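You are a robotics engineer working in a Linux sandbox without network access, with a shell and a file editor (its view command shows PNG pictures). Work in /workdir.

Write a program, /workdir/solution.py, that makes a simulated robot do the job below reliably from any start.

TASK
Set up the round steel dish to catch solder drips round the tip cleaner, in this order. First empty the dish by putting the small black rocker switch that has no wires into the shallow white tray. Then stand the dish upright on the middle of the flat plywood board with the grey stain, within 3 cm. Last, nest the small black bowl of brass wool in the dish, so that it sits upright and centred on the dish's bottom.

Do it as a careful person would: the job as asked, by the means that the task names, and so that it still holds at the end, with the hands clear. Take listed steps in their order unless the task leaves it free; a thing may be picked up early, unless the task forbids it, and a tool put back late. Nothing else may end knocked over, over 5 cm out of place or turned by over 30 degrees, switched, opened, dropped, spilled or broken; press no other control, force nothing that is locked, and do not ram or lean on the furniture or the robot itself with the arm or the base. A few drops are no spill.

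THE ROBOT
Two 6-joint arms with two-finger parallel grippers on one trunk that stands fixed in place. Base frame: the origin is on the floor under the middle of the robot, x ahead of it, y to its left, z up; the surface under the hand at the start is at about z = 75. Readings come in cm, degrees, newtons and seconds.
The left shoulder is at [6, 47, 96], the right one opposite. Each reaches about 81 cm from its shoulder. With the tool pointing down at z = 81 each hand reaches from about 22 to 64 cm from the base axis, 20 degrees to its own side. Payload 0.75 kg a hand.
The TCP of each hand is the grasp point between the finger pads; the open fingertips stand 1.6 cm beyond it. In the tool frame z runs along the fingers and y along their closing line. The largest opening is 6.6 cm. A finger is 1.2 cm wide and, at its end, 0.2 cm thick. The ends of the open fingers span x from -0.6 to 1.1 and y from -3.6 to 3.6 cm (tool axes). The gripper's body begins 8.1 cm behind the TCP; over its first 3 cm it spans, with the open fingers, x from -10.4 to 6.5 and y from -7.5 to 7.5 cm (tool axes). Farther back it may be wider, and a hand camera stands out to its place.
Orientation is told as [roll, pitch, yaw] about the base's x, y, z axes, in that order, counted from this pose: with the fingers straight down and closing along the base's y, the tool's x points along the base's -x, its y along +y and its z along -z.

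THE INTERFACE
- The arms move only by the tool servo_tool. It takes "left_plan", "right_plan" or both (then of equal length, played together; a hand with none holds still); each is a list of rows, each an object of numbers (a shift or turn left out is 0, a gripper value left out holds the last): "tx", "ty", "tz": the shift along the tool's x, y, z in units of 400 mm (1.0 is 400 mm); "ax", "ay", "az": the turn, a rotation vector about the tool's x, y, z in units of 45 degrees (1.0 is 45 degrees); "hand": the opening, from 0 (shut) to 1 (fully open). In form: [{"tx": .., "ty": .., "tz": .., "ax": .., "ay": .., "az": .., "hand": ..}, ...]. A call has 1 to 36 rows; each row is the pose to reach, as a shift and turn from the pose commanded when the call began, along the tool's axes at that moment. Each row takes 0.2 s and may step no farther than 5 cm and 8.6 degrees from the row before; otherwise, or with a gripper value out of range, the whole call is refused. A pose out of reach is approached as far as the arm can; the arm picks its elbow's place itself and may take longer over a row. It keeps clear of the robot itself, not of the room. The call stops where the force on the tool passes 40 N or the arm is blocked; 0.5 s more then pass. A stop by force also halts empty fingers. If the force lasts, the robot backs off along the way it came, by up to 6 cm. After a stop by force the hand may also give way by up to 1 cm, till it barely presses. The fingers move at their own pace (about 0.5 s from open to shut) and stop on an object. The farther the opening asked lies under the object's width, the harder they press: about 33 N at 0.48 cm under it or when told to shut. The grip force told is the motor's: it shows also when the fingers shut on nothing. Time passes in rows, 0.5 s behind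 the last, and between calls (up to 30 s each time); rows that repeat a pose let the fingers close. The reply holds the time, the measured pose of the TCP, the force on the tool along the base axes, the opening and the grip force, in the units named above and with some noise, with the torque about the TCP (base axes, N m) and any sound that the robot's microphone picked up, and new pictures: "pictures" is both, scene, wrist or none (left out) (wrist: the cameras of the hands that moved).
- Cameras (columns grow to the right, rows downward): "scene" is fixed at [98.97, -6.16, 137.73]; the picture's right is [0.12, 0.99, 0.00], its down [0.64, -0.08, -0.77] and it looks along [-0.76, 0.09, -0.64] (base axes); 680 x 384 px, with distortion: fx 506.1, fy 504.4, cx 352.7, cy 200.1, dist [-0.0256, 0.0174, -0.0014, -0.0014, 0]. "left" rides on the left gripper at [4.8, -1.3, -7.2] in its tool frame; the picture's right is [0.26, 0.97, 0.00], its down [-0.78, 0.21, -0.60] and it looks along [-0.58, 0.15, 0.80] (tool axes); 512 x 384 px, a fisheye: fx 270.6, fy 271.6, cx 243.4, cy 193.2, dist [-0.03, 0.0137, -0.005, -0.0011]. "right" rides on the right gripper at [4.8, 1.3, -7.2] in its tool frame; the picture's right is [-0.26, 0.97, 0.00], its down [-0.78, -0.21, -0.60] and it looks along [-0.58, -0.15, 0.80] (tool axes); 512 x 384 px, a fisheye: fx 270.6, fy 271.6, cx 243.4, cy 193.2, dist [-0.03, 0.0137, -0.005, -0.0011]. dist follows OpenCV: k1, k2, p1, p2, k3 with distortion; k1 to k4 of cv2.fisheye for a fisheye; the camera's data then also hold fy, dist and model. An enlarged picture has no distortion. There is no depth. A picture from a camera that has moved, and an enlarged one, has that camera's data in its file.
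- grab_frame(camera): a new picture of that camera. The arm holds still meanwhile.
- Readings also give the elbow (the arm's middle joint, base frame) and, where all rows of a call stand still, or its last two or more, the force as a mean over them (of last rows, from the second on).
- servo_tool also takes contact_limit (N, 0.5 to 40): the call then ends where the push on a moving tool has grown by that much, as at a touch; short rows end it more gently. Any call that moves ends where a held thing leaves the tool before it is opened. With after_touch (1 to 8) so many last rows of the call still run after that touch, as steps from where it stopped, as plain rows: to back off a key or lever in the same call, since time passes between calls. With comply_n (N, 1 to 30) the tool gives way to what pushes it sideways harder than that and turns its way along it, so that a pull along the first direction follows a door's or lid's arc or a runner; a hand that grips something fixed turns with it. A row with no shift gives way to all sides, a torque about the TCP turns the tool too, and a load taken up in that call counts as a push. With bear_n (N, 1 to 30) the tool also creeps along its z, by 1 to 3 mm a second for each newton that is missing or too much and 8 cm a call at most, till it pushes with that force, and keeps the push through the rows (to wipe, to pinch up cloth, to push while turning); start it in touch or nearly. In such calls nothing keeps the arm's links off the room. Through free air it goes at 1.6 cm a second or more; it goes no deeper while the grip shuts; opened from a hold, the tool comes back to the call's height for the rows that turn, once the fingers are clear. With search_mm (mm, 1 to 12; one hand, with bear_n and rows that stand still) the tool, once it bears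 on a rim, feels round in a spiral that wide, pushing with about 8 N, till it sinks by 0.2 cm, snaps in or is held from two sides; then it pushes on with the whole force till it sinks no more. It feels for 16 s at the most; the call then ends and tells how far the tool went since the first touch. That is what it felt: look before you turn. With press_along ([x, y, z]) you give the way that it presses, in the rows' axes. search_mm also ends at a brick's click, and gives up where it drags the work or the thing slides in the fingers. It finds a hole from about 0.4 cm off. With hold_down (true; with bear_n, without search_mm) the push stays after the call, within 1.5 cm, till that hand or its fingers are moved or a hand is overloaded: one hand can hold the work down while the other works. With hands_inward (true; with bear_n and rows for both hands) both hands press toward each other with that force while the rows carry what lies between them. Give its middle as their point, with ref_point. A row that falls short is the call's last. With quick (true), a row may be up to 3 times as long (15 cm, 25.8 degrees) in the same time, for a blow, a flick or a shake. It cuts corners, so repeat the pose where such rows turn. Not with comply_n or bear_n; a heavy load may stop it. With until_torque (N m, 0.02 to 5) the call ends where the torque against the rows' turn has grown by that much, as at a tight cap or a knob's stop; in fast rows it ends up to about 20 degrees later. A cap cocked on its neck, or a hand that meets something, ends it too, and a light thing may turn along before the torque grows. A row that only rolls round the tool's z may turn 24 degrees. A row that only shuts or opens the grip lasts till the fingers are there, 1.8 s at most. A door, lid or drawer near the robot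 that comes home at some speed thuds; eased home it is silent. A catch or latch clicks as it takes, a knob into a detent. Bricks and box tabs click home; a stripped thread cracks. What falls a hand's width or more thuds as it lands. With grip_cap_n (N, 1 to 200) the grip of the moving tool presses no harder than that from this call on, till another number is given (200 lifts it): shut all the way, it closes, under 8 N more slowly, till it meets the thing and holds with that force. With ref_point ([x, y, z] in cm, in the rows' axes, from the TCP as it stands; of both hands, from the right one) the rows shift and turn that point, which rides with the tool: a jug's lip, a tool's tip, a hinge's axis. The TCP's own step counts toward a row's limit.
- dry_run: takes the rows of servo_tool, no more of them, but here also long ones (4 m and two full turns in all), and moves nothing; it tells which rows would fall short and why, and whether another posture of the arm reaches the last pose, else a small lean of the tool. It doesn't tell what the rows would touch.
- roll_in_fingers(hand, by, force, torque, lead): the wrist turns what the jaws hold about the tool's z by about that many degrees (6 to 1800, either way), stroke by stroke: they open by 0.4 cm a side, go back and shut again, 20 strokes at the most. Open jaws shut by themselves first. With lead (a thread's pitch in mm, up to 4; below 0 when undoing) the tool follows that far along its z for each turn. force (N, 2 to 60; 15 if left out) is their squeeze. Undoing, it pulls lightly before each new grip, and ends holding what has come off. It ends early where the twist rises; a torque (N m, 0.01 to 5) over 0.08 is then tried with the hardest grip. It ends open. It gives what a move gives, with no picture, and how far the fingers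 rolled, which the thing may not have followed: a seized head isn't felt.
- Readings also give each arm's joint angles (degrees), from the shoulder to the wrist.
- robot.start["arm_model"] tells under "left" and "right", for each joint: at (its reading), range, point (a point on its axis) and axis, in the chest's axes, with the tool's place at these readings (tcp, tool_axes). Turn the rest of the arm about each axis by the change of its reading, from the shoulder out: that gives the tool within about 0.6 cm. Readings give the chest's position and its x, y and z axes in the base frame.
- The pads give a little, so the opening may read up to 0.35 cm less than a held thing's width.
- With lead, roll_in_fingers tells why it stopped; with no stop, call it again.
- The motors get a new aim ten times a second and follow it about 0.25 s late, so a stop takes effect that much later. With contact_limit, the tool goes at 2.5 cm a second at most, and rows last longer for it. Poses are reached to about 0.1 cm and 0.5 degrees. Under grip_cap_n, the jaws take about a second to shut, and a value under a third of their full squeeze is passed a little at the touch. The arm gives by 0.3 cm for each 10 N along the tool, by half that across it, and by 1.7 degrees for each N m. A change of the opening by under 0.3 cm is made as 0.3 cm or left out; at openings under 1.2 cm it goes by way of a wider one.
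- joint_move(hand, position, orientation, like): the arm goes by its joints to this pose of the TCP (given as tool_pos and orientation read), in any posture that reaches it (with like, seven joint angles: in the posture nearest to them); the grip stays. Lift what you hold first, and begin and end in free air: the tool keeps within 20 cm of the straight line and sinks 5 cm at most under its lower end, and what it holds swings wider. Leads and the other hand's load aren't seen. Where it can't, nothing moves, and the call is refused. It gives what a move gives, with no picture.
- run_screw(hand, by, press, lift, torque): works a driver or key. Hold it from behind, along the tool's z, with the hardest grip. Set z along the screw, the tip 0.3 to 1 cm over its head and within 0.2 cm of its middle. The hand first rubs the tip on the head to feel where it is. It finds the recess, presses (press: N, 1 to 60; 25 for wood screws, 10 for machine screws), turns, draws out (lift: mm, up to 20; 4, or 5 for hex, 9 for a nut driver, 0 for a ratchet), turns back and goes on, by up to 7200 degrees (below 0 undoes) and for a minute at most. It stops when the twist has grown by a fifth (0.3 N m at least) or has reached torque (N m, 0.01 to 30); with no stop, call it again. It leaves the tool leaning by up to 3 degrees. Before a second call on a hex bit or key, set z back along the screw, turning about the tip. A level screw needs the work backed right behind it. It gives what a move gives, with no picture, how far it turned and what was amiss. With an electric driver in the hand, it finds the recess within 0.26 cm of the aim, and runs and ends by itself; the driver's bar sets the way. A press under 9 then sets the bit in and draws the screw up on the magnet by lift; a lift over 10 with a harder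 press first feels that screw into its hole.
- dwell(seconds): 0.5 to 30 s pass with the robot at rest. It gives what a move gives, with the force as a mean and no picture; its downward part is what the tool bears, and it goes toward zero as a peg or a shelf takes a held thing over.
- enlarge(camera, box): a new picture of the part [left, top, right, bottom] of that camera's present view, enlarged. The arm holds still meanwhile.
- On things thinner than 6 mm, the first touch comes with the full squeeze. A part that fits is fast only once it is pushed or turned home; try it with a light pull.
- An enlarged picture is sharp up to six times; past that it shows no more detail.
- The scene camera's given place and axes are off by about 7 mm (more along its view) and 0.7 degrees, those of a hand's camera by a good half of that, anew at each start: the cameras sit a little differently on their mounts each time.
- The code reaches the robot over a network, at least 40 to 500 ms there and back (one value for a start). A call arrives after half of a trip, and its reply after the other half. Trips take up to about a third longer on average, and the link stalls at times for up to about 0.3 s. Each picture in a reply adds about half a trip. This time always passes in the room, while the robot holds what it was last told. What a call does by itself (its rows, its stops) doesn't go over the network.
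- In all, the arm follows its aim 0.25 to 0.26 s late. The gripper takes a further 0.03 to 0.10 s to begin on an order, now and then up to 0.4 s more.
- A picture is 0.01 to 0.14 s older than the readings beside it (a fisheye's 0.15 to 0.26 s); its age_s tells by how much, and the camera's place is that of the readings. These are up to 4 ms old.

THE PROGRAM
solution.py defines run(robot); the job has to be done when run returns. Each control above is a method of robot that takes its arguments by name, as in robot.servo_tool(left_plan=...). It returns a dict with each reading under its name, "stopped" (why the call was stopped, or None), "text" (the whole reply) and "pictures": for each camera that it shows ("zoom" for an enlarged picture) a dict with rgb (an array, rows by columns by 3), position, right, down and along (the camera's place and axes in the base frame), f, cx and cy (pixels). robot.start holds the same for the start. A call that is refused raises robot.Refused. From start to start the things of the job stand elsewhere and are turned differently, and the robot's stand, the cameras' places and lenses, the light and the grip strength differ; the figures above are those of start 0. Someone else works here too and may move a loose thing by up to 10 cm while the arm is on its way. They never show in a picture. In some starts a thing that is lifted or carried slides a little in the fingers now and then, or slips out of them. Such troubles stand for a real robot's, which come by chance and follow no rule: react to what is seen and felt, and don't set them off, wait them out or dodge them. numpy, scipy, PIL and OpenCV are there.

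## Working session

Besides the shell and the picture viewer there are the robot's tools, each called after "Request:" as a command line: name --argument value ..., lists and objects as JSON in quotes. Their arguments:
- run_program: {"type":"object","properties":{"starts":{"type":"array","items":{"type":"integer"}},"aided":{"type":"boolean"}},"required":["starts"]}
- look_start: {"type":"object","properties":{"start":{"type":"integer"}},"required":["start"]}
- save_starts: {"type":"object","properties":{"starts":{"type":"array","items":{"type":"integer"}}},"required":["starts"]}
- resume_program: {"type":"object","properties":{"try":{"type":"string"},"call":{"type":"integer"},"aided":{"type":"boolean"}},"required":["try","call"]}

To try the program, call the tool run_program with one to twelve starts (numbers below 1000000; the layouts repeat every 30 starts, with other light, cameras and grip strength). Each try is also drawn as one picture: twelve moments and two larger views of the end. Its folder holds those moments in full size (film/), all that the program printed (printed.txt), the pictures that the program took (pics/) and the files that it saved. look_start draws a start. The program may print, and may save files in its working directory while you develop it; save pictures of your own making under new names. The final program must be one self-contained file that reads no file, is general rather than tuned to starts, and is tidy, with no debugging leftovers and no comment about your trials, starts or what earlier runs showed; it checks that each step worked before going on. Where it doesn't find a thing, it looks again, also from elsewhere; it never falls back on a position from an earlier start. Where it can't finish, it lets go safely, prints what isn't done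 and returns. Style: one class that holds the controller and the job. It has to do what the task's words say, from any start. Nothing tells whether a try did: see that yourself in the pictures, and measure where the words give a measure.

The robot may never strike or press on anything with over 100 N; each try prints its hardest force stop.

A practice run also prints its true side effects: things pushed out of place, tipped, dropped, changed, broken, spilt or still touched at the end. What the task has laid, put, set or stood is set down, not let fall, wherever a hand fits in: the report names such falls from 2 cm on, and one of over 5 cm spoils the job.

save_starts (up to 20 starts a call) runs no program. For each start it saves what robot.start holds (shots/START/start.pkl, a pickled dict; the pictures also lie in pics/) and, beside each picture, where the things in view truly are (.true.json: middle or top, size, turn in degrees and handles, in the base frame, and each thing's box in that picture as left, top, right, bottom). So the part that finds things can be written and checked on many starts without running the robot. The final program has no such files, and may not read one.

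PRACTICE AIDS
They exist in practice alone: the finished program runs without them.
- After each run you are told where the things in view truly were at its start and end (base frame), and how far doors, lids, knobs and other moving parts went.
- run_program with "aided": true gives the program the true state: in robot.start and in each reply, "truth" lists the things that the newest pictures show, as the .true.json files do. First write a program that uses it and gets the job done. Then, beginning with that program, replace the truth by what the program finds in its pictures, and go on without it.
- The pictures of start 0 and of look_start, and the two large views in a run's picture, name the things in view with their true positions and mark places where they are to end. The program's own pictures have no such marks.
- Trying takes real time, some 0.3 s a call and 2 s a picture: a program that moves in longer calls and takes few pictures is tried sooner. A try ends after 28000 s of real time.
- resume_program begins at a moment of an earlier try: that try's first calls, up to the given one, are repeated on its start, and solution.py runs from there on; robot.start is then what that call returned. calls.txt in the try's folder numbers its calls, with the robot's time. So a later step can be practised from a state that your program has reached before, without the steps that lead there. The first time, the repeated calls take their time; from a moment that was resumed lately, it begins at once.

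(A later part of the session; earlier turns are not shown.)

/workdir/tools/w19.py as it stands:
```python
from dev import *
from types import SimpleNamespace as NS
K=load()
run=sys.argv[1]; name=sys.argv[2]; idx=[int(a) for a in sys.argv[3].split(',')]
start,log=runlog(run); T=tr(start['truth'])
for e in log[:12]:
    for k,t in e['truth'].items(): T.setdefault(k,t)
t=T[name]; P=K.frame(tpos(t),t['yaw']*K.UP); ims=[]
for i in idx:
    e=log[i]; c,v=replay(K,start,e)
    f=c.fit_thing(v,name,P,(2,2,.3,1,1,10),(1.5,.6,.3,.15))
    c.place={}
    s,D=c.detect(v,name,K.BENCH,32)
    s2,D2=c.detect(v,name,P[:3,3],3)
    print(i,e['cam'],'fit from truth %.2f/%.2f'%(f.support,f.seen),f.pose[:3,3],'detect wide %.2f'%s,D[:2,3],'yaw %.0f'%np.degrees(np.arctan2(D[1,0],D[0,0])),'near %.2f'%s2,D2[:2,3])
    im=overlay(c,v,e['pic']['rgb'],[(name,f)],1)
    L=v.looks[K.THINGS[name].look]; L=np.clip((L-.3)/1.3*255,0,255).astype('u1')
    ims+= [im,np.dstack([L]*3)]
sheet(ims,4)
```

Request:
run_program --starts '[30,40,41,42,43,44]' --aided true

```text
start 30: the program ran to its end; ended at 247 s after 150 calls; force stops 0; side effects: none; picture: runs/033_start30/film.png
truly, at the start (base frame, cm): spare rocker switch middle [53.0, 5.0, 76.5], turned -90.0 degrees; sleeve tray top [34.6, 21.7, 75.4], turned -86.0 degrees; steel dish middle [53.0, 5.0, 77.0], turned -90.0 degrees; plywood offcut middle [30.8, -11.1, 75.9], turned -89.0 degrees; brass wool tip cleaner middle [53.5, -13.8, 76.4], turned -64.0 degrees; sleeve tray middle [34.6, 21.7, 75.8], turned -86.0 degrees; wooden stick middle [31.0, 36.0, 75.2], turned -76.0 degrees; spare switch rocker middle [53.0, 5.0, 77.6], turned to -8.0 degrees (shut -8.0, open 8.0); pliers handle middle [36.8,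 49.0, 75.5], turned to 41.0 degrees (shut 0.0, open 44.0); soldering iron rest middle [55.0, 43.0, 77.7], turned -86.0 degrees; sponge middle [66.0, -14.0, 76.6]; wax tin middle [66.0, -3.0, 76.0], turned -90.0 degrees; tape measure middle [66.0, 8.0, 78.3], turned -80.0 degrees; light bar middle [65.5, 34.5, 75.5], turned -90.0 degrees; flat-nose pliers middle [37.4, 55.1, 75.6], turned -90.0 degrees
truly, at the end (base frame, cm): spare rocker switch middle [34.1, 22.0, 76.5], turned -127.0 degrees; sleeve tray top [34.3, 21.7, 75.4], turned -86.0 degrees; steel dish middle [30.8, -11.3, 78.8], turned -115.0 degrees; plywood offcut middle [30.8, -11.1, 75.9], turned -89.0 degrees; brass wool tip cleaner middle [30.8, -11.2, 78.6], turned -54.0 degrees; spare switch rocker middle [34.1, 22.0, 77.6], turned to -8.0 degrees (shut -8.0, open 8.0); sleeve tray middle [34.3, 21.7, 75.8], turned -86.0 degrees; wooden stick middle [31.0, 36.0, 75.2], turned -76.0 degrees; hinged desk lid middle [45.0, -53.0, 72.9], turned to -0.0 degrees (shut 0.0, open 80.0)
truly, parts that move: spare switch rocker turns from -8 (shut) to 8 (open) degrees: -8 at the start, -8 to -8 on the way, -8 at the end; pliers handle turns from 0 (shut) to 44 (open) degrees: 41 at the start, 41 to 41 on the way, 41 at the end; hinged desk lid turns from 0 (shut) to 80 (open) degrees: -0 at the start, -0 to -0 on the way, -0 at the end; wired switch rocker turns from -8 (shut) to 8 (open) degrees: -8 at the start, -8 to -8 on the way, -8 at the end
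128|40] carry True [ 30.87 -10.95  80.31] err [ 0.25  0.05  4.78 -0.24 -0.25 -0.13] q [ 54.  22. 103.   2.  48.  -6.] F [10.4, 12.3, -6.9] w 6.02
  [129|41] hold bowl 1.00/0.74 slid [ 0.07 -0.05 -0.09  1.29  0.22 -0.39] tilt 1.7 off [-0.16  0.13  0.16] true tilt 0
  [129|41] see right dish True 1.00/0.42 [ 30.71 -11.15  76.8 ] tilt 0  off [-0.09  0.15  0.05] true tilt 0
  [132|41] trim True 3 err [ 0.02 -0.05  0.05 -1.11 -1.   12.31] q [ 54.  21. 104.   2.  48.  -7.] F [10.5, 13.0, -8.6] w 6.02
  [133|41] move right [ 30.86 -11.03  80.82] lean 8 err [ 0.12  0.03  0.16 -0.27  0.06  0.08] q [ 54.  26. 106.   2.  41.   6.] F [-0.1, -2.7, 4.4] w 6.02
  [139|41] touch True 0.86(4) 0.54(6) 0.24(4) 0.13(6) 0.02(8) -0.04(11) -0.06(13) err [ 0.05  0.09 -0.06  0.24  0.04 -0.05] q [ 54.  27. 106.   2.  39.   6.] F [-7.8, -8.6, 12.8] w 5.97
  [140|41] grip right 6.6 200 -> 6.6 0.1
  [141|41] move right [ 30.49 -11.63  86.  ] lean 8 err [-0.36 -0.39 -1.07 -1.03  0.93 -0.41] q [ 54.  20. 107.   2.  47.   6.] F [4.6, 7.2, -7.7] w 6.6
  [142|41] grip right 6.6 200 -> 6.6 0.1
   ## truth bowl [31.2, -11.2, 83.4] -> [30.8, -11.2, 78.6] tilt 0
  [143|42] see right board True 0.82/0.59 [ 30.74 -10.92  74.99] tilt 0  off [-0.06  0.18 -0.01] true tilt 0
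  [143|42] see right dish True 0.98/0.81 [ 30.75 -11.14  76.74] tilt 0  off [-0.05  0.16 -0.01] true tilt 0
  [143|42] see right bowl True 0.96/1.00 [ 30.74 -11.07  77.27] tilt 0  off [-0.06  0.13  0.07] true tilt 0
  [143|42] DONE bowl [-0.01  0.07  0.53]
  [144|42] move right [ 30.07 -12.15  86.  ] lean 7 err [-0.16 -0.17 -0.24 -0.46  0.39  0.07] q [ 54.  18. 106.   2.  49.   6.] F [-0.1, 0.7, -9.3] w 6.6
  [145|42] move right [ 25.92 -30.29 102.  ] lean 0 err [ 0.08  0.06  0.05  0.84 -0.11 -0.07] q [ 39. -18. 117.   2.  81.  -2.] F [1.3, 3.2, -7.6] w 6.6
  [146|43] see scene board True 0.80/1.00 [ 30.7  -10.69  74.98] tilt 0  off [-0.1   0.41 -0.02] true tilt 0
  [147|44] see scene tray True 0.75/1.00 [33.93 21.91 75.  ] tilt 0  off [-0.37  0.21 -0.  ] true tilt 0
  [148|45] see scene dish True 0.93/1.00 [ 30.73 -10.65  76.74] tilt 0  off [-0.07  0.65 -0.01] true tilt 0
  [149|46] see scene bowl True 0.92/1.00 [ 30.79 -10.56  77.27] tilt 0  off [-0.01  0.64  0.07] true tilt 0
  [150|47] see scene switch True 0.89/1.00 [33.8  22.05 75.4 ] tilt 0  off [-0.3   0.05  0.05] true tilt 0
switch to tray: done
dish to board: done
bowl to dish: done
TRUE dish-board 0.20 bowl-dish 0.10 switch-tray 0.36 tilts [0, 0, 0] calls 150 pics 48

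start 40: the program ran to its end; ended at 174 s after 63 calls; force stops 0; side effects: none; picture: runs/033_start40/film.png
truly, at the start (base frame, cm): spare rocker switch middle [53.0, 10.0, 76.5], turned -90.0 degrees; sleeve tray top [29.8, 27.3, 75.4], turned 91.0 degrees; steel dish middle [53.0, 10.0, 77.0], turned -90.0 degrees; plywood offcut middle [32.7, -5.8, 75.9], turned -73.0 degrees; brass wool tip cleaner middle [48.7, -3.1, 76.4], turned 168.0 degrees; sleeve tray middle [29.8, 27.3, 75.8], turned 91.0 degrees; spare switch rocker middle [53.0, 10.0, 77.6], turned to -8.0 degrees (shut -8.0, open 8.0); wooden stick middle [31.0, 41.0, 75.2], turned -76.0 degrees; tape measure middle [66.0, 13.0, 78.3], turned -80.0 degrees; pliers handle middle [36.8, 54.0, 75.5], turned to 41.0 degrees (shut 0.0, open 44.0)
truly, at the end (base frame, cm): spare rocker switch middle [53.0, 10.0, 76.5], turned -90.0 degrees; sleeve tray top [29.8, 27.3, 75.4], turned 91.0 degrees; steel dish middle [53.0, 10.0, 77.0], turned -90.0 degrees; plywood offcut middle [32.7, -5.8, 75.9], turned -73.0 degrees; brass wool tip cleaner middle [48.7, -3.1, 76.4], turned 168.0 degrees; sleeve tray middle [29.8, 27.3, 75.8], turned 91.0 degrees; wooden stick middle [31.0, 41.0, 75.2], turned -76.0 degrees; pliers handle middle [36.8, 54.0, 75.5], turned to 41.0 degrees (shut 0.0, open 44.0); hinged desk lid middle [45.0, -48.0, 72.9], turned to -0.0 degrees (shut 0.0, open 80.0); spare switch rocker middle [53.0, 10.0, 77.6], turned to -8.0 degrees (shut -8.0, open 8.0); flat-nose pliers middle [37.4, 60.1, 75.6], turned -90.0 degrees; soldering iron rest middle [55.0, 47.9, 77.7], turned -86.0 degrees
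truly, parts that move: spare switch rocker turns from -8 (shut) to 8 (open) degrees: -8 at the start, -8 to -8 on the way, -8 at the end; pliers handle turns from 0 (shut) to 44 (open) degrees: 41 at the start, 41 to 41 on the way, 41 at the end; wired switch rocker turns from -8 (shut) to 8 (open) degrees: -8 at the start, -8 to -8 on the way, -8 at the end; hinged desk lid turns from 0 (shut) to 80 (open) degrees: -0 at the start, -0 to -0 on the way, -0 at the end
.6, -8.6, 3.0] w 6.6
  [42|17] see scene tray False 0.12/1.00 0.55/0.59
  [43|17] move left [31.75 17.7  92.03] lean 3 err [-0.11  0.18 -0.5   0.88  0.66  0.19] q [ 49.  10. 106.  -0.  63.   3.] F [-7.0, 9.0, 0.2] w 6.6
  [44|18] see left tray False 0.07/1.00 0.39/0.82
  [45|18] move left [ 25.92  30.29 102.01] lean 0 err [ 0.12 -0.17  0.34 -0.76 -0.3   0.03] q [ 40. -18. 116.   0.  82.   3.] F [5.4, -6.4, -0.3] w 6.6
  [46|18] move right [30.88  5.34 92.91] lean 17 err [ 0.1  -0.3  -0.04 -0.99  0.27 -0.34] q [64. 37. 63. -1. 66.  1.] F [-8.4, -20.7, -3.5] w 6.6
  [47|19] see right tray False 0.05/1.00 0.54/0.30
  [48|19] move right [ 25.92 -30.29 102.01] lean 0 err [-0.03  0.27  0.07  1.09 -0.55  0.39] q [ 40. -18. 117.  -1.  82.   0.] F [8.6, 8.9, 1.9] w 6.6
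  [49|20] see scene tray False 0.16/1.00 0.40/0.98
  [50|20] move right [ 49.5  -15.28  92.08] lean 5 err [-0.15  0.02 -0.23 -0.7   0.89  0.22] q [36. 37. 62. -1. 78.  0.] F [-18.3, -13.6, -2.8] w 6.6
  [51|21] see right tray False 0.03/0.64
  [52|21] move right [ 25.92 -30.29 102.01] lean 0 err [ 0.26 -0.12  0.18  0.49 -0.92 -0.49] q [ 40. -18. 117.  -1.  82.   0.] F [11.6, 7.2, 1.5] w 6.6
  [53|21] move left [44.74 -0.62 94.34] lean 28 err [ 0.13  0.17 -0.39  0.88  0.16  0.07] q [51. 36. 63. -1. 54.  3.] F [-14.3, 18.5, -2.5] w 6.6
  [54|22] see left tray False 0.08/0.45 0.39/0.88
  [55|22] move left [ 25.92  30.29 102.01] lean 0 err [-0.07 -0.3   0.41 -0.92 -0.68 -0.17] q [ 41. -19. 116.   0.  82.   3.] F [9.0, -8.6, 2.7] w 6.6
  [56|23] see scene tray False 0.18/1.00 0.35/0.91
  [57|23] move left [49.85 16.85 92.04] lean 3 err [-0.12  0.18 -0.36  0.68  1.19  0.05] q [35. 37. 63.  0. 79.  3.] F [-20.0, 14.0, -3.5] w 6.6
  [58|24] see left tray False 0.18/0.70 0.66/0.79
  [59|24] move left [ 25.92  30.29 102.01] lean 0 err [ 0.18 -0.1   0.33 -0.58 -1.06  0.33] q [ 41. -19. 116.  -0.  82.   4.] F [11.0, -7.1, 3.2] w 6.6
  [60|24] move right [43.96  1.24 94.34] lean 28 err [-0.13  0.07 -0.04 -0.53  0.74  0.2 ] q [52. 37. 62. -1. 56.  0.] F [-7.5, -9.1, 1.2] w 6.6
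  [61|25] see right tray False 0.18/0.50 0.46/1.00
  [62|25] move right [ 25.92 -30.29 102.01] lean 0 err [ 0.07 -0.04 -0.03  0.79 -0.68  0.3 ] q [ 40. -18. 117.  -1.  82.  -0.] F [9.2, 9.8, 2.7] w 6.6
  [63|26] see scene tray False 0.16/1.00 0.30/1.00
Stopped: I can't find the tray
switch to tray: NOT done
dish to board: NOT done
bowl to dish: NOT done
TRUE dish-board 25.72 bowl-dish 13.79 switch-tray 28.94 tilts [0, 0, 0] calls 63 pics 27

start 41: the program ran to its end; ended at 500 s after 329 calls; force stops 0; side effects: none; picture: runs/033_start41/film.png
truly, at the start (base frame, cm): spare rocker switch middle [53.0, 0.0, 76.5], turned -90.0 degrees; sleeve tray top [38.0, 16.1, 75.4], turned 66.0 degrees; steel dish middle [53.0, 0.0, 77.0], turned -90.0 degrees; plywood offcut middle [32.8, -11.2, 75.9], turned 93.0 degrees; brass wool tip cleaner middle [47.9, -23.2, 76.4], turned -74.0 degrees; sleeve tray middle [38.0, 16.1, 75.8], turned 66.0 degrees; spare switch rocker middle [53.0, 0.0, 77.6], turned to -8.0 degrees (shut -8.0, open 8.0); wooden stick middle [31.0, 31.0, 75.2], turned -76.0 degrees; tape measure middle [66.0, 3.0, 78.3], turned -80.0 degrees; pliers handle middle [36.8, 44.0, 75.5], turned to 41.0 degrees (shut 0.0, open 44.0); soldering iron rest middle [55.0, 37.9, 77.7], turned -86.0 degrees; wax tin middle [66.0, -8.0, 76.0], turned -90.0 degrees; light bar middle [65.5, 29.5, 75.5], turned -90.0 degrees
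truly, at the end (base frame, cm): spare rocker switch middle [37.8, 16.1, 76.5], turned 5.0 degrees; sleeve tray top [38.0, 16.1, 75.4], turned 66.0 degrees; steel dish middle [32.9, -11.4, 78.8], turned -122.0 degrees; plywood offcut middle [32.8, -11.2, 75.9], turned 93.0 degrees; brass wool tip cleaner middle [33.0, -11.3, 78.6], turned -56.0 degrees; wooden stick middle [31.0, 31.0, 75.2], turned -76.0 degrees; spare switch rocker middle [37.8, 16.1, 77.6], turned to -8.0 degrees (shut -8.0, open 8.0); pliers handle middle [36.8, 44.0, 75.5], turned to 41.0 degrees (shut 0.0, open 44.0); sleeve tray middle [38.0, 16.1, 75.8], turned 66.0 degrees; flat-nose pliers middle [37.4, 50.1, 75.6], turned -90.0 degrees; wired switch rocker middle [24.2, 57.1, 76.5], turned to -8.0 degrees (shut -8.0, open 8.0); wired rocker switch middle [24.8, 57.8, 75.9], turned -36.0 degrees; soldering iron rest middle [55.0, 37.9, 77.7], turned -86.0 degrees; switch wire middle [28.5, 60.6, 75.5]; threaded heat-shrink sleeve middle [30.9, 61.0, 75.7], turned -147.0 degrees; lamp return wire middle [28.4, 61.1, 75.4]
truly, parts that move: spare switch rocker turns from -8 (shut) to 8 (open) degrees: -8 at the start, -8 to -8 on the way, -8 at the end; pliers handle turns from 0 (shut) to 44 (open) degrees: 41 at the start, 41 to 41 on the way, 41 at the end; wired switch rocker turns from -8 (shut) to 8 (open) degrees: -8 at the start, -8 to -8 on the way, -8 at the end; hinged desk lid turns from 0 (shut) to 80 (open) degrees: -0 at the start, -0 to -0 on the way, -0 at the end; lid stay tube turns from -5 (shut) to 60 (open) degrees: -0.1 at the start, -0.1 to -0.1 on the way, -0.1 at the end
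8] true tilt 0
  [309|107] see right dish None 0.00/0.00
  [310|108] see scene dish True 0.49/1.00 0.47/1.00 0.74/1.00 [ 33.43 -10.71  77.69] tilt 2  off [0.48 0.71 0.94] true tilt 0
  [311|108] carry True [ 32.81 -10.9   80.17] err [ 0.24  0.01  4.97  0.04 -0.69 -0.25] q [51. 25. 97.  2. 55.  9.] F [13.0, 14.2, -5.3] w 5.96
  [312|109] hold bowl 1.00/0.72 slid [ 0.01 -0.06 -0.06  1.65  0.12 -0.27] tilt 2.2 off [-0.38  0.19  0.22] true tilt 1
  [312|109] see right dish True 0.87/0.36 [ 32.51 -11.11  76.81] tilt 0  off [-0.39  0.29  0.06] true tilt 0
  [314|109] trim True 2 err [ 0.01 -0.    0.04 -1.33 -1.15  0.09] q [52. 25. 97.  3. 56.  8.] F [12.6, 14.4, -3.5] w 5.96
  [315|109] move right [ 32.69 -10.92  80.74] lean 5 err [-0.03  0.19  0.05 -0.03  0.09  0.03] q [51. 29. 99.  6. 49.  6.] F [2.3, 3.3, 4.6] w 5.96
  [319|109] touch True 0.75(5) 0.43(4) 0.22(8) 0.13(12) 0.11(14) err [ 0.09  0.1   0.11  0.33 -0.35  0.41] q [51. 30. 99.  5. 47.  6.] F [2.0, -0.6, 13.8] w 5.95
  [320|109] grip right 6.6 200 -> 6.57 0.1
  [321|109] move right [ 32.32 -11.44  86.  ] lean 4 err [-0.3  -0.41 -0.62 -0.82  0.27 -0.05] q [51. 23. 99.  5. 56.  6.] F [-1.7, -0.4, -9.3] w 6.6
  [322|109] grip right 6.6 200 -> 6.6 0.1
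   ## truth bowl [33.3, -11.3, 83.5] -> [33.0, -11.3, 78.6] tilt 0
  [323|110] see right board True 0.84/0.57 [ 32.43 -10.92  75.  ] tilt 0  off [-0.37  0.28  0.  ] true tilt 0
  [323|110] see right dish True 0.98/0.81 [ 32.54 -11.17  76.74] tilt 0  off [-0.36  0.23 -0.01] true tilt 0
  [323|110] see right bowl True 1.00/1.00 [ 32.62 -11.14  77.33] tilt 0  off [-0.38  0.16  0.13] true tilt 0
  [323|110] DONE bowl [0.07 0.04 0.59]
  [324|110] move right [ 25.92 -30.3  102.03] lean 0 err [ 0.1   0.12  0.27  1.01 -0.21  0.32] q [ 37. -18. 116.   4.  82.   2.] F [9.4, 8.3, 0.9] w 6.6
  [325|111] see scene board True 0.91/1.00 [ 32.5  -10.94  75.  ] tilt 0  off [-0.3   0.26  0.  ] true tilt 0
  [326|112] see scene tray True 1.00/1.00 [37.26 16.48 75.02] tilt 0  off [-0.74  0.38  0.02] true tilt 0
  [327|113] see scene dish True 0.64/1.00 [ 32.7  -11.11  76.75] tilt 0  off [-0.2   0.29 -0.  ] true tilt 0
  [328|114] see scene bowl True 0.93/1.00 [ 32.82 -10.98  77.33] tilt 0  off [-0.18  0.32  0.13] true tilt 0
  [329|115] see scene switch True 1.00/1.00 [36.99 16.47 75.41] tilt 0  off [-0.81  0.37  0.06] true tilt 0
switch to tray: done
dish to board: done
bowl to dish: done
TRUE dish-board 0.22 bowl-dish 0.14 switch-tray 0.20 tilts [0, 0, 0] calls 329 pics 116

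start 42: the program ran to its end; ended at 260 s after 140 calls; force stops 0; side effects: none; picture: runs/033_start42/film.png
truly, at the start (base frame, cm): spare rocker switch middle [53.0, 5.0, 76.5], turned -90.0 degrees; sleeve tray top [35.6, 13.5, 75.4], turned 130.0 degrees; steel dish middle [53.0, 5.0, 77.0], turned -90.0 degrees; plywood offcut middle [36.9, -13.1, 75.9], turned -13.0 degrees; brass wool tip cleaner middle [55.1, -10.1, 76.4], turned -27.0 degrees; sleeve tray middle [35.6, 13.5, 75.8], turned 130.0 degrees; spare switch rocker middle [53.0, 5.0, 77.6], turned to -8.0 degrees (shut -8.0, open 8.0); wooden stick middle [31.0, 36.0, 75.2], turned -76.0 degrees; tape measure middle [66.0, 8.0, 78.3], turned -80.0 degrees; wax tin middle [66.0, -3.0, 76.0], turned -90.0 degrees; pliers handle middle [36.8, 49.0, 75.5], turned to 41.0 degrees (shut 0.0, open 44.0); soldering iron rest middle [55.0, 43.0, 77.7], turned -86.0 degrees; sponge middle [66.0, -14.0, 76.6]
truly, at the end (base frame, cm): spare rocker switch middle [35.2, 13.6, 76.5], turned -90.0 degrees; sleeve tray top [35.6, 13.6, 75.4], turned 131.0 degrees; steel dish middle [36.7, -13.1, 78.8], turned -83.0 degrees; plywood offcut middle [36.9, -13.1, 75.9], turned -13.0 degrees; brass wool tip cleaner middle [36.8, -12.8, 78.6], turned -22.0 degrees; wooden stick middle [31.0, 36.0, 75.2], turned -76.0 degrees; spare switch rocker middle [35.2, 13.6, 77.6], turned to -8.0 degrees (shut -8.0, open 8.0); sleeve tray middle [35.6, 13.6, 75.8], turned 131.0 degrees; pliers handle middle [36.8, 49.0, 75.5], turned to 41.0 degrees (shut 0.0, open 44.0); flat-nose pliers middle [37.4, 55.1, 75.6], turned -90.0 degrees; soldering iron rest middle [55.0, 43.0, 77.7],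 turned -86.0 degrees; wired rocker switch middle [24.8, 62.8, 75.9], turned -36.0 degrees; hinged desk lid middle [45.0, -53.0, 72.9], turned to -0.0 degrees (shut 0.0, open 80.0)
truly, parts that move: spare switch rocker turns from -8 (shut) to 8 (open) degrees: -8 at the start, -8 to -8 on the way, -8 at the end; pliers handle turns from 0 (shut) to 44 (open) degrees: 41 at the start, 41 to 41 on the way, 41 at the end; wired switch rocker turns from -8 (shut) to 8 (open) degrees: -8 at the start, -8 to -8 on the way, -8 at the end; hinged desk lid turns from 0 (shut) to 80 (open) degrees: -0 at the start, -0 to -0 on the way, -0 at the end
.08] tilt 0  off [ 0.56 -0.1   0.33] true tilt 0
  [122|45] move right [53.06 -3.9  81.15] lean 19 err [ 0.09  0.06  0.11  0.12 -0.16 -0.15] q [43. 56. 49. -2. 56.  7.] F [19.9, 19.9, -8.4] w 6.1
  [123|45] carry True [ 37.05 -13.03  80.75] err [ 0.18  0.02  4.84 -0.23  0.04 -0.19] q [ 47.  19. 108.   0.  34.  -0.] F [12.5, 12.0, -6.6] w 6.1
  [124|46] hold bowl 0.96/0.74 slid [ 0.1  -0.03 -0.04  0.79  0.5  -0.65] tilt 1.3 off [0.18 0.01 0.12] true tilt 0
  [124|46] see right dish True 0.97/0.44 [ 36.96 -13.06  76.77] tilt 0  off [0.26 0.04 0.02] true tilt 0
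  [125|46] trim True 1 err [-0.06  0.03 -0.04 -1.15  0.21  0.41] q [ 47.  19. 108.   1.  35.  -1.] F [9.5, 9.7, -7.6] w 6.1
  [126|46] move right [ 37.02 -13.03  81.14] lean 20 err [-0.    0.14  0.3   0.15 -0.44  0.29] q [ 47.  24. 110.   2.  26.  -2.] F [0.6, 2.3, 6.0] w 6.08
  [130|46] touch True 1.00(6) 0.65(5) 0.24(5) 0.23(8) 0.18(9) err [ 0.08  0.22  0.18  0.44 -0.43 -0.13] q [ 47.  25. 111.   3.  24.  -2.] F [-2.9, -3.0, 9.3] w 6.08
  [131|46] grip right 6.6 200 -> 6.6 0.0
  [132|46] move right [ 35.75 -14.38  86.  ] lean 21 err [-0.1  -0.24 -0.68 -0.68  0.59 -0.14] q [ 47.  16. 114.   2.  32.  -1.] F [8.4, 10.3, -7.6] w 6.6
  [133|46] grip right 6.6 200 -> 6.6 0.0
   ## truth bowl [37.0, -13.1, 83.6] -> [36.8, -12.8, 78.6] tilt 0
  [134|47] see right board True 0.77/0.62 [ 37.23 -12.99  75.  ] tilt 0  off [ 0.33  0.11 -0.  ] true tilt 0
  [134|47] see right dish True 0.95/0.83 [ 36.97 -13.04  76.79] tilt 0  off [0.27 0.06 0.04] true tilt 0
  [134|47] see right bowl True 0.99/1.00 [ 37.12 -12.73  77.26] tilt 0  off [0.32 0.07 0.06] true tilt 0
  [134|47] DONE bowl [0.15 0.31 0.47]
  [135|47] move right [ 25.92 -30.3  102.  ] lean 0 err [-0.16 -0.18 -0.03  0.19 -0.15 -0.16] q [ 40. -19. 117.   0.  82.   1.] F [3.2, 1.6, -7.7] w 6.6
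  [136|48] see scene board True 1.00/1.00 [ 37.2  -13.04  74.99] tilt 0  off [ 0.3   0.06 -0.01] true tilt 0
  [137|49] see scene tray True 1.00/1.00 [35.81 13.69 75.01] tilt 0  off [0.21 0.09 0.01] true tilt 0
  [138|50] see scene dish True 0.86/1.00 [ 37.14 -13.14  76.8 ] tilt 0  off [ 0.44 -0.04  0.05] true tilt 0
  [139|51] see scene bowl True 0.97/1.00 [ 37.23 -12.81  77.26] tilt 0  off [ 0.43 -0.01  0.06] true tilt 0
  [140|52] see scene switch True 0.93/1.00 [35.32 13.83 75.41] tilt 0  off [0.12 0.23 0.06] true tilt 0
switch to tray: done
dish to board: done
bowl to dish: done
TRUE dish-board 0.20 bowl-dish 0.32 switch-tray 0.40 tilts [0, 0, 0] calls 140 pics 53

start 43: the program ran to its end; ended at 311 s after 214 calls; force stops 0; side effects: none; picture: runs/033_start43/film.png
truly, at the start (base frame, cm): spare rocker switch middle [58.0, 5.0, 76.5], turned -90.0 degrees; sleeve tray top [40.6, 18.3, 75.4], turned 3.0 degrees; steel dish middle [58.0, 5.0, 77.0], turned -90.0 degrees; plywood offcut middle [38.8, -6.9, 75.9], turned -176.0 degrees; brass wool tip cleaner middle [60.1, -9.8, 76.4], turned -156.0 degrees; sleeve tray middle [40.6, 18.3, 75.8], turned 3.0 degrees; spare switch rocker middle [58.0, 5.0, 77.6], turned to -8.0 degrees (shut -8.0, open 8.0); wooden stick middle [36.0, 36.0, 75.2], turned -76.0 degrees; sponge middle [71.0, -14.0, 76.6]
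truly, at the end (base frame, cm): spare rocker switch middle [40.5, 18.6, 76.5], turned 175.0 degrees; sleeve tray top [40.6, 18.3, 75.4], turned 3.0 degrees; steel dish middle [38.6, -7.0, 78.8], turned -135.0 degrees; plywood offcut middle [38.8, -6.9, 75.9], turned -176.0 degrees; brass wool tip cleaner middle [38.7, -6.9, 78.6], turned -142.0 degrees; wooden stick middle [36.0, 36.0, 75.2], turned -76.0 degrees; spare switch rocker middle [40.5, 18.6, 77.6], turned to -8.0 degrees (shut -8.0, open 8.0); sleeve tray middle [40.6, 18.3, 75.8], turned 3.0 degrees; pliers handle middle [41.8, 49.0, 75.5], turned to 41.0 degrees (shut 0.0, open 44.0); flat-nose pliers middle [42.4, 55.1, 75.6], turned -90.0 degrees; wired rocker switch middle [29.8, 62.8, 75.9], turned -36.0 degrees; hinged desk lid middle [50.0, -53.0, 72.9], turned to -0.0 degrees (shut 0.0, open 80.0); soldering iron rest middle [60.0, 42.9, 77.7], turned -86.0 degrees; switch wire middle [33.5, 65.6, 75.5]
truly, parts that move: spare switch rocker turns from -8 (shut) to 8 (open) degrees: -8 at the start, -8 to -8 on the way, -8 at the end; pliers handle turns from 0 (shut) to 44 (open) degrees: 41 at the start, 41 to 41 on the way, 41 at the end; wired switch rocker turns from -8 (shut) to 8 (open) degrees: -8 at the start, -8 to -8 on the way, -8 at the end; hinged desk lid turns from 0 (shut) to 80 (open) degrees: -0 at the start, -0 to -0 on the way, -0 at the end
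[0.09 0.14 0.41]
  [202|93] see scene board True 0.96/0.88 [38.92 -6.93 74.97] tilt 0  off [ 0.12 -0.03 -0.03] true tilt 0
  [203|94] see scene dish True 0.61/0.86 0.61/0.86 1.00/0.86 [39.53 -6.39 77.93] tilt 0  off [0.93 0.62 1.18] true tilt 0
  [203|94] PLAN dish right q 0 lean 11 strain 0.1 gap 2.78 0.6s
  [204|94] move right [ 44.54 -11.62  91.33] lean 11 err [-0.    0.1  -0.01 -0.05  0.03  0.28] q [38. 38. 63. 11. 81. -5.] F [22.4, 17.1, 2.0] w 6.6
  [205|95] see right board True 0.85/0.59 [38.86 -6.89 74.97] tilt 0  off [ 0.06  0.01 -0.03] true tilt 0
  [205|95] see right dish True 1.00/0.74 [38.69 -7.07 76.86] tilt 0  off [ 0.09 -0.07  0.11] true tilt 0
  [205|95] DONE dish [-0.18 -0.18  1.89]
  [206|96] see scene dish True 0.56/1.00 0.53/1.00 1.00/1.00 [39.56 -6.36 77.97] tilt 0  off [0.96 0.64 1.22] true tilt 0
  [207|97] see scene bowl True 0.99/1.00 [38.85 -6.82 77.21] tilt 0  off [0.15 0.08 0.01] true tilt 0
  [207|97] PLAN bowl right q 0 lean 0 strain 0.1 gap -0.05 1.7s
  [208|97] move right [39.09 -6.79 90.11] lean 0 err [-0.23 -0.35 -0.4  -0.51  0.62 -0.12] q [50. 37. 67.  0. 78. 39.] F [-15.1, -19.1, -3.3] w 6.6
  [209|98] see right board True 1.00/0.61 [38.99 -6.87 74.97] tilt 0  off [ 0.19  0.03 -0.03] true tilt 0
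  [209|98] see right dish True 0.99/0.93 [38.68 -6.93 76.89] tilt 0  off [0.08 0.07 0.14] true tilt 0
  [209|98] see right bowl True 0.99/1.00 [38.77 -6.8  77.32] tilt 0  off [0.07 0.1  0.12] true tilt 0
  [209|98] DONE bowl [0.09 0.12 0.44]
  [210|99] see scene board True 0.98/0.82 [38.93 -6.93 74.97] tilt 0  off [ 0.13 -0.03 -0.03] true tilt 0
  [211|100] see scene dish True 0.69/0.81 [38.92 -6.83 76.89] tilt 0  off [0.32 0.17 0.14] true tilt 0
  [211|100] PLAN dish right q 0 lean 11 strain 0.1 gap 1.74 0.6s
  [212|100] move right [33.   -2.43 90.29] lean 11 err [ 0.07  0.02 -0.01 -0.3  -0.18 -0.25] q [ 63.  38.  63. -11.  81.  12.] F [-4.8, -11.1, -0.1] w 6.6
  [213|101] see right board True 0.92/0.70 [39.   -6.89 74.97] tilt 0  off [ 0.2   0.01 -0.03] true tilt 0
  [213|101] see right dish True 0.99/0.93 [38.61 -6.93 76.9 ] tilt 0  off [0.01 0.07 0.15] true tilt 0
  [213|101] DONE dish [-0.39 -0.04  1.93]
Stopped: too many tries
  [214|101] move right [ 25.92 -30.3  102.  ] lean 0 err [ 0.1   0.17  0.15  1.19 -0.83  0.16] q [ 40. -19. 117.   1.  81.   0.] F [9.0, 8.9, 2.5] w 6.6
switch to tray: done
dish to board: done
bowl to dish: done
TRUE dish-board 0.22 bowl-dish 0.14 switch-tray 0.32 tilts [0, 0, 0] calls 214 pics 102

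start 44: the program ran to its end; ended at 221 s after 135 calls; force stops 0; side effects: none; picture: runs/033_start44/film.png
truly, at the start (base frame, cm): spare rocker switch middle [53.0, 5.0, 76.5], turned -90.0 degrees; sleeve tray top [32.7, 21.2, 75.4], turned 117.0 degrees; steel dish middle [53.0, 5.0, 77.0], turned -90.0 degrees; plywood offcut middle [33.3, -2.6, 75.9], turned -62.0 degrees; brass wool tip cleaner middle [52.3, -14.2, 76.4], turned -41.0 degrees; sleeve tray middle [32.7, 21.2, 75.8], turned 117.0 degrees; spare switch rocker middle [53.0, 5.0, 77.6], turned to -8.0 degrees (shut -8.0, open 8.0); wooden stick middle [31.0, 36.0, 75.2], turned -76.0 degrees; sponge middle [66.0, -14.0, 76.6]; wax tin middle [66.0, -3.0, 76.0], turned -90.0 degrees
truly, at the end (base frame, cm): spare rocker switch middle [32.2, 20.9, 76.5], turned -18.0 degrees; sleeve tray top [32.7, 21.2, 75.4], turned 117.0 degrees; steel dish middle [33.6, -2.9, 78.8], turned -150.0 degrees; plywood offcut middle [33.3, -2.6, 75.9], turned -62.0 degrees; brass wool tip cleaner middle [33.6, -2.8, 78.6], turned -17.0 degrees; spare switch rocker middle [32.2, 20.9, 77.6], turned to -8.0 degrees (shut -8.0, open 8.0); wooden stick middle [31.0, 36.0, 75.2], turned -76.0 degrees; sleeve tray middle [32.7, 21.2, 75.8], turned 117.0 degrees; pliers handle middle [36.8, 49.0, 75.5], turned to 41.0 degrees (shut 0.0, open 44.0); flat-nose pliers middle [37.4, 55.1, 75.6], turned -90.0 degrees; wired rocker switch middle [24.8, 62.8, 75.9], turned -36.0 degrees; soldering iron rest middle [55.0, 42.9, 77.7], turned -86.0 degrees; hinged desk lid middle [45.0, -53.0, 72.9], turned to -0.0 degrees (shut 0.0, open 80.0)
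truly, parts that move: spare switch rocker turns from -8 (shut) to 8 (open) degrees: -8 at the start, -8 to -8 on the way, -8 at the end; pliers handle turns from 0 (shut) to 44 (open) degrees: 41 at the start, 41 to 41 on the way, 41 at the end; wired switch rocker turns from -8 (shut) to 8 (open) degrees: -8 at the start, -8 to -8 on the way, -8 at the end; hinged desk lid turns from 0 (shut) to 80 (open) degrees: -0 at the start, -0 to -0 on the way, -0 at the end; lid stay tube turns from -5 (shut) to 60 (open) degrees: -0.1 at the start, -0.1 to -0.1 on the way, -0.1 at the end
.72 slid [-0.03  0.09 -0.1  -0.2  -0.7   0.08] tilt 0.4 off [ 0.37 -0.04  0.13] true tilt 0
  [116|41] see right dish None 0.00/0.00
  [117|42] see scene dish True 0.83/1.00 [33.98 -2.56 76.96] tilt 0  off [0.48 0.24 0.21] true tilt 0
  [118|42] carry True [33.91 -2.79 80.21] err [ 0.13  0.07  4.9  -0.2  -0.39 -0.13] q [56. 36. 78.  3. 61. -0.] F [10.4, 15.5, -5.3] w 5.99
  [119|43] hold bowl 1.00/0.72 slid [-0.02 -0.08 -0.01  1.03 -0.17 -0.31] tilt 1.5 off [ 0.4  -0.22  0.26] true tilt 1
  [119|43] see right dish True 0.94/0.38 [33.84 -2.94 76.9 ] tilt 0  off [ 0.34 -0.14  0.15] true tilt 0
  [120|43] trim True 1 err [ 0.01  0.02  0.03 -0.62 -1.26  0.25] q [56. 36. 78.  3. 61. -1.] F [12.5, 17.4, -5.8] w 5.99
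  [121|43] move right [33.92 -2.76 80.84] lean 7 err [-0.08  0.11  0.09 -0.19  0.01  0.13] q [56. 40. 80.  5. 56. -2.] F [2.6, 5.1, 6.3] w 5.99
  [125|43] touch True 0.79(6) 0.45(5) 0.17(7) 0.09(9) 0.09(10) err [ 0.13  0.04  0.09  0.27 -0.37  0.11] q [56. 40. 80.  5. 54. -2.] F [-4.4, -4.9, 10.0] w 5.97
  [126|43] grip right 6.6 200 -> 6.59 0.1
  [127|43] move right [33.68 -3.6  86.  ] lean 7 err [-0.17 -0.31 -0.66 -0.66  0.47 -0.35] q [56. 34. 81.  5. 61. -2.] F [-1.7, -2.9, -9.5] w 6.59
  [128|43] grip right 6.6 200 -> 6.59 0.0
   ## truth bowl [33.6, -2.7, 83.4] -> [33.6, -2.8, 78.6] tilt 0
  [129|44] see right board True 0.79/0.59 [33.69 -2.71 75.  ] tilt 0  off [ 0.39 -0.11  0.  ] true tilt 0
  [129|44] see right dish True 1.00/0.81 [33.94 -3.01 76.88] tilt 0  off [ 0.34 -0.11  0.13] true tilt 0
  [129|44] see right bowl True 0.99/1.00 [34.   -3.01 77.44] tilt 0  off [ 0.4  -0.21  0.24] true tilt 0
  [129|44] DONE bowl [ 0.06 -0.    0.56]
  [130|44] move right [ 25.93 -30.3  102.01] lean 0 err [ 0.18  0.13  0.27  1.   -0.58  0.42] q [ 38. -19. 116.   4.  83.   1.] F [8.2, 8.8, 2.9] w 6.59
  [131|45] see scene board True 0.89/1.00 [33.71 -2.62 75.  ] tilt 0  off [ 0.41 -0.02  0.  ] true tilt 0
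  [132|46] see scene tray True 1.00/1.00 [33.15 21.12 74.99] tilt 0  off [ 0.45 -0.08 -0.01] true tilt 0
  [133|47] see scene dish True 0.86/1.00 [34.07 -2.67 76.88] tilt 0  off [0.47 0.23 0.13] true tilt 0
  [134|48] see scene bowl True 0.96/1.00 [34.18 -2.6  77.44] tilt 0  off [0.58 0.2  0.24] true tilt 0
  [135|49] see scene switch True 1.00/1.00 [32.63 20.82 75.39] tilt 0  off [ 0.43 -0.08  0.04] true tilt 0
switch to tray: done
dish to board: done
bowl to dish: done
TRUE dish-board 0.42 bowl-dish 0.10 switch-tray 0.58 tilts [0, 0, 0] calls 135 pics 50
```

```bash
cd /workdir/tools && python3 w19.py 033_start40 tray 0,1,2,3,4,5,6,7,8,9,10,11,17,18,19,20; python3 w19.py 033_start40 tray 0,1,17,18 >/dev/null
```

```text
0 scene fit from truth 0.21/1.00 [31.1  27.32 74.98] detect wide 0.67 [31.4 24.6] yaw -90 near 0.68 [31.6 24.9]
1 left fit from truth 0.00/0.00 [29.8 27.3 75. ] detect wide 0.52 [63.8 17. ] yaw -80 near 0.00 [26.8 24.3]
2 left fit from truth 0.67/0.27 [28.39 27.26 74.98] detect wide 0.64 [28.8 27. ] yaw -90 near 0.64 [28.8 27.1]
3 left fit from truth 0.00/0.00 [29.8 27.3 75. ] detect wide 0.56 [60.2 27.6] yaw -85 near 0.00 [26.8 24.3]
4 left fit from truth 0.00/0.00 [29.8 27.3 75. ] detect wide 0.59 [55.8  9. ] yaw -85 near 0.00 [26.8 24.3]
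5 left fit from truth 0.00/0.00 [29.8 27.3 75. ] detect wide 0.49 [54. 11.] yaw -90 near 0.00 [26.8 24.3]
6 right fit from truth 0.00/0.00 [29.8 27.3 75. ] detect wide 0.43 [53.4 10.4] yaw -50 near 0.00 [26.8 24.3]
7 right fit from truth 0.00/0.23 [29.8 27.3 75. ] detect wide 0.47 [54.   9.8] yaw -20 near 0.19 [29.6 24.3]
8 right fit from truth 0.00/0.00 [29.8 27.3 75. ] detect wide 0.57 [54.6 10.8] yaw -70 near 0.00 [26.8 24.3]
9 right fit from truth 0.20/1.00 [29.75 27.02 74.99] detect wide 0.57 [54.  10.2] yaw 55 near 0.49 [30.  24.3]
10 right fit from truth 0.00/0.00 [29.8 27.3 75. ] detect wide 0.58 [56.4 27.6] yaw -5 near 0.04 [26.8 25.3]
11 scene fit from truth 0.27/0.11 [29.95 27.24 75.  ] detect wide 0.49 [52.4 11.6] yaw 5 near 0.39 [29.2 25.5]
17 scene fit from truth 0.71/0.34 [29.92 27.19 75.01] detect wide 0.59 [30.2 27.2] yaw -90 near 0.58 [30.2 27.3]
18 left fit from truth 1.00/0.55 [30.05 27.4  75.06] detect wide 0.93 [30.4 27.4] yaw -90 near 0.93 [30.4 27.5]
19 right fit from truth 0.76/0.30 [30.03 27.35 75.  ] detect wide 0.70 [30.2 26.6] yaw -85 near 0.69 [30.2 26.7]
20 scene fit from truth 0.73/1.00 [29.95 27.16 74.93] detect wide 0.69 [30.4 27. ] yaw -90 near 0.69 [30.4 26.9]
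```

View /workdir/view/a.png

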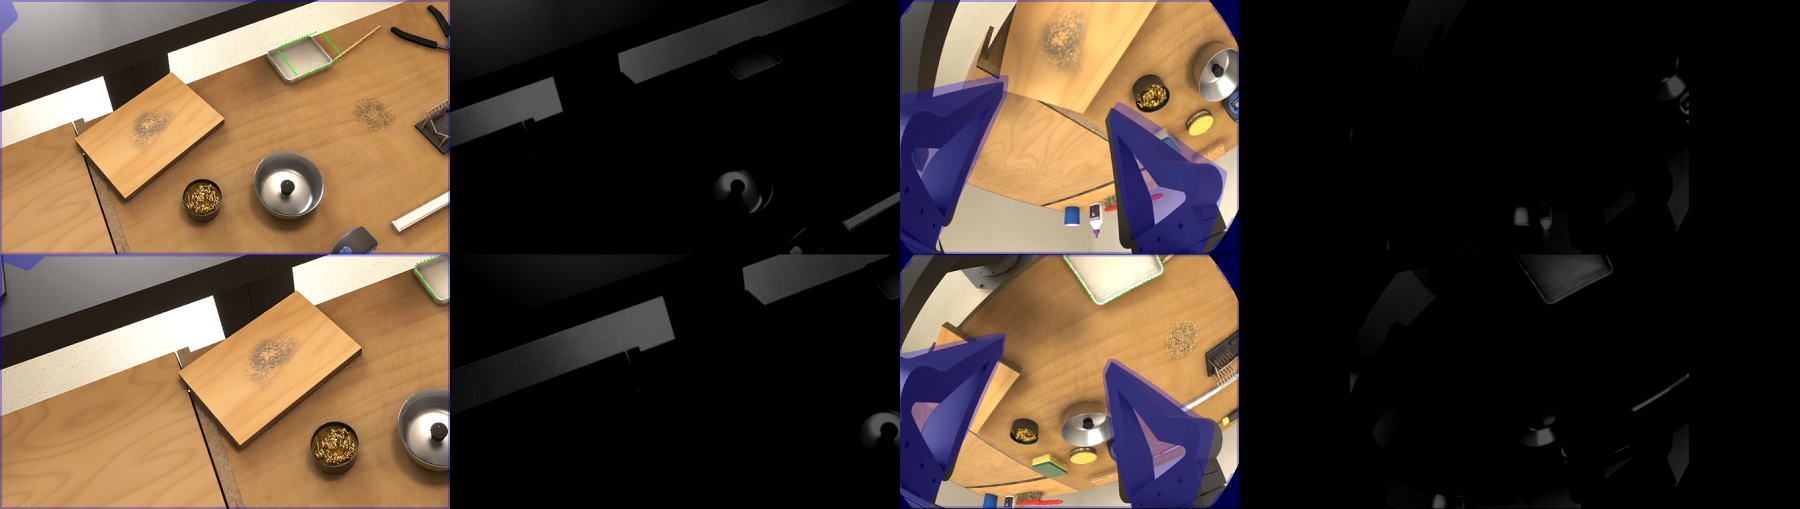

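```bash
cd /workdir && grep "PLAN\|truth\|!!\|scene dish\|scene bowl\|FALLEN\|DONE" runs/033_start43/printed.txt | cut -c1-150 | head -40; echo; grep "PLAN\|truth\|!!\|FALLEN\|DONE\|trim False\|False" runs/033_start41/printed.txt | cut -c1-170 | head -70
```

```text
  [29|12] PLAN switch left q 0 lean 28 strain 0.8 gap 0.43 0.2s
   ## truth switch [40.6, 18.4, 79.2] -> [40.5, 18.6, 76.5] tilt 0
  [57|21] DONE switch [-0.14 -0.33  0.41]
  [59|23] see scene dish True 0.76/1.00 [58.14  5.33 75.2 ] tilt 0  off [0.14 0.33 0.25] true tilt 0
  [59|23] PLAN dish left q 0 lean 19 strain 0.7 gap 2.00 0.5s
   ## truth dish [38.9, -6.7, 79.7] -> [38.7, -7.1, 78.8] tilt 0
  [100|32] DONE dish [-0.22 -0.05  2.22]
  [101|33] see scene dish True 0.83/0.57 [39.24 -6.8  77.22] tilt 0  off [0.54 0.3  0.47] true tilt 0
  [102|34] see scene bowl True 0.83/1.00 [60.26 -9.68 75.  ] tilt 0  off [0.16 0.12 0.  ] true tilt 0
  [102|34] PLAN bowl right q 0 lean 24 strain 1.4 gap 1.80 0.9s
  [121|40] see scene dish True 0.85/1.00 [39.13 -6.81 77.22] tilt 0  off [0.43 0.29 0.47] true tilt 0
   ## truth bowl [39.2, -7.0, 83.9] -> [38.7, -6.9, 78.6] tilt 0
  [136|42] DONE bowl [0.06 0.11 0.53]
  [141|45] see scene dish True 0.54/1.00 0.54/1.00 1.00/1.00 [39.51 -6.4  77.91] tilt 0  off [0.92 0.61 1.16] true tilt 0
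  [142|46] see scene bowl True 0.97/1.00 [38.93 -6.76 77.33] tilt 0  off [0.23 0.14 0.13] true tilt 0
  [145|49] see scene dish True 1.00/1.00 [39.53 -6.37 77.91] tilt 0  off [0.93 0.63 1.16] true tilt 0
  [145|49] PLAN dish right q 0 lean 11 strain 0.1 gap 2.73 0.7s
  [147|50] DONE dish [-0.18 -0.21  1.92]
  [148|51] see scene dish True 0.68/1.00 [38.9  -6.81 76.92] tilt 0  off [0.3  0.19 0.17] true tilt 0
  [149|52] see scene bowl True 0.97/1.00 [38.93 -6.76 77.33] tilt 0  off [0.23 0.14 0.13] true tilt 0
  [149|52] PLAN bowl right q 0 lean 0 strain 0.0 gap 0.47 1.6s
  [151|53] DONE bowl [0.07 0.13 0.4 ]
  [155|56] see scene dish True 0.56/1.00 0.53/1.00 1.00/1.00 [39.52 -6.4  77.92] tilt 0  off [0.93 0.62 1.17] true tilt 0
  [156|57] see scene bowl True 0.99/1.00 [38.89 -6.79 77.27] tilt 0  off [0.19 0.11 0.07] true tilt 0
  [159|60] see scene dish True 1.00/1.00 [39.54 -6.36 77.92] tilt 0  off [0.94 0.64 1.17] true tilt 0
  [159|60] PLAN dish right q 0 lean 11 strain 0.1 gap 2.75 0.7s
  [161|61] DONE dish [-0.16 -0.19  1.88]
  [162|62] see scene dish True 0.57/1.00 0.56/1.00 1.00/1.00 [39.55 -6.38 77.95] tilt 0  off [0.95 0.63 1.2 ] true tilt 0
  [163|63] see scene bowl True 0.99/1.00 [38.89 -6.79 77.27] tilt 0  off [0.19 0.11 0.07] true tilt 0
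  [163|63] PLAN bowl right q 0 lean 0 strain 0.0 gap -0.06 1.7s
  [165|64] DONE bowl [0.1  0.14 0.32]
  [167|66] see scene dish True 0.68/0.79 [38.93 -6.86 76.87] tilt 0  off [0.33 0.14 0.12] true tilt 0
  [167|66] PLAN dish right q 0 lean 11 strain 0.1 gap 1.70 0.7s
  [169|67] DONE dish [-0.35 -0.02  1.88]
  [173|70] see scene dish True 0.56/1.00 0.54/1.00 1.00/1.00 [39.51 -6.4  77.91] tilt 0  off [0.92 0.61 1.16] true tilt 0
  [174|71] see scene bowl True 1.00/1.00 [38.83 -6.83 77.19] tilt 0  off [ 0.13  0.07 -0.01] true tilt 0
  [177|74] see scene dish True 1.00/1.00 [39.53 -6.37 77.91] tilt 0  off [0.93 0.63 1.16] true tilt 0
  [177|74] PLAN dish right q 0 lean 11 strain 0.1 gap 2.74 0.7s
  [179|75] DONE dish [-0.12 -0.21  1.89]
  [180|76] see scene dish True 0.57/1.00 0.61/1.00 1.00/1.00 [39.53 -6.38 77.94] tilt 0  off [0.94 0.63 1.19] true tilt 0

  [29|12] PLAN switch left q 0 lean 28 strain 0.3 gap 0.43 0.3s
   ## truth switch [37.8, 16.0, 79.1] -> [37.8, 16.1, 76.5] tilt 0
  [63|20] DONE switch [0.05 0.27 0.39]
  [65|22] PLAN dish left q 0 lean 16 strain 0.4 gap 1.89 0.7s
   ## truth dish [33.1, -11.1, 80.4] -> [32.9, -11.4, 78.8] tilt 0
  [98|31] DONE dish [ 0.08 -0.09  1.91]
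  [100|33] PLAN bowl right q 0 lean 0 strain 0.0 gap 1.50 1.1s
   ## truth bowl [47.9, -23.2, 76.4] -> [52.0, -15.7, 76.4] tilt 0
  [118|39] FALLEN True [ 52.   -14.99  75.5 ] tilt 0 [-0. -0.] off [-0.    0.71  0.5 ] true tilt 0 5.2s
  [118|39] PLAN bowl right q 0 lean 4 strain 0.0 gap 2.00 1.0s
   ## truth bowl [51.9, -16.1, 77.9] -> [52.5, -15.8, 76.4] tilt 0
  [149|48] PLAN dish right q 0 lean 11 strain 0.1 gap 2.58 0.9s
  [151|49] DONE dish [ 0.19 -0.16  1.8 ]
  [155|52] PLAN bowl right q 0 lean 4 strain 0.0 gap 1.59 1.0s
   ## truth bowl [52.4, -16.0, 78.5] -> [52.6, -15.3, 76.4] tilt 0
  [188|61] PLAN dish right q 0 lean 11 strain 0.1 gap 2.64 0.7s
  [190|62] DONE dish [ 0.2  -0.26  1.85]
  [194|65] PLAN bowl right q 0 lean 4 strain 0.0 gap 1.57 1.0s
   ## truth bowl [52.3, -15.6, 78.3] -> [52.4, -15.5, 76.4] tilt 0
  [219|74] PLAN dish right q 0 lean 11 strain 0.1 gap 2.61 0.7s
  [221|75] DONE dish [ 0.05 -0.15  1.86]
  [223|77] PLAN bowl right q 0 lean 4 strain 0.0 gap 1.63 0.9s
   ## truth bowl [52.3, -15.8, 78.5] -> [52.3, -15.5, 76.4] tilt 0
  [253|86] PLAN dish right q 0 lean 11 strain 0.1 gap 2.48 0.6s
  [255|87] DONE dish [ 0.2  -0.27  1.84]
  [259|90] PLAN bowl right q 0 lean 4 strain 0.0 gap 1.57 0.9s
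   ## truth bowl [52.3, -15.6, 78.7] -> [52.4, -15.5, 76.4] tilt 0
  [290|99] PLAN dish right q 0 lean 11 strain 0.1 gap 2.62 0.6s
  [292|100] DONE dish [ 0.12 -0.16  1.88]
  [294|102] PLAN bowl right q 0 lean 4 strain 0.0 gap 1.60 0.9s
   ## truth bowl [33.3, -11.3, 83.5] -> [33.0, -11.3, 78.6] tilt 0
  [323|110] DONE bowl [0.07 0.04 0.59]
```

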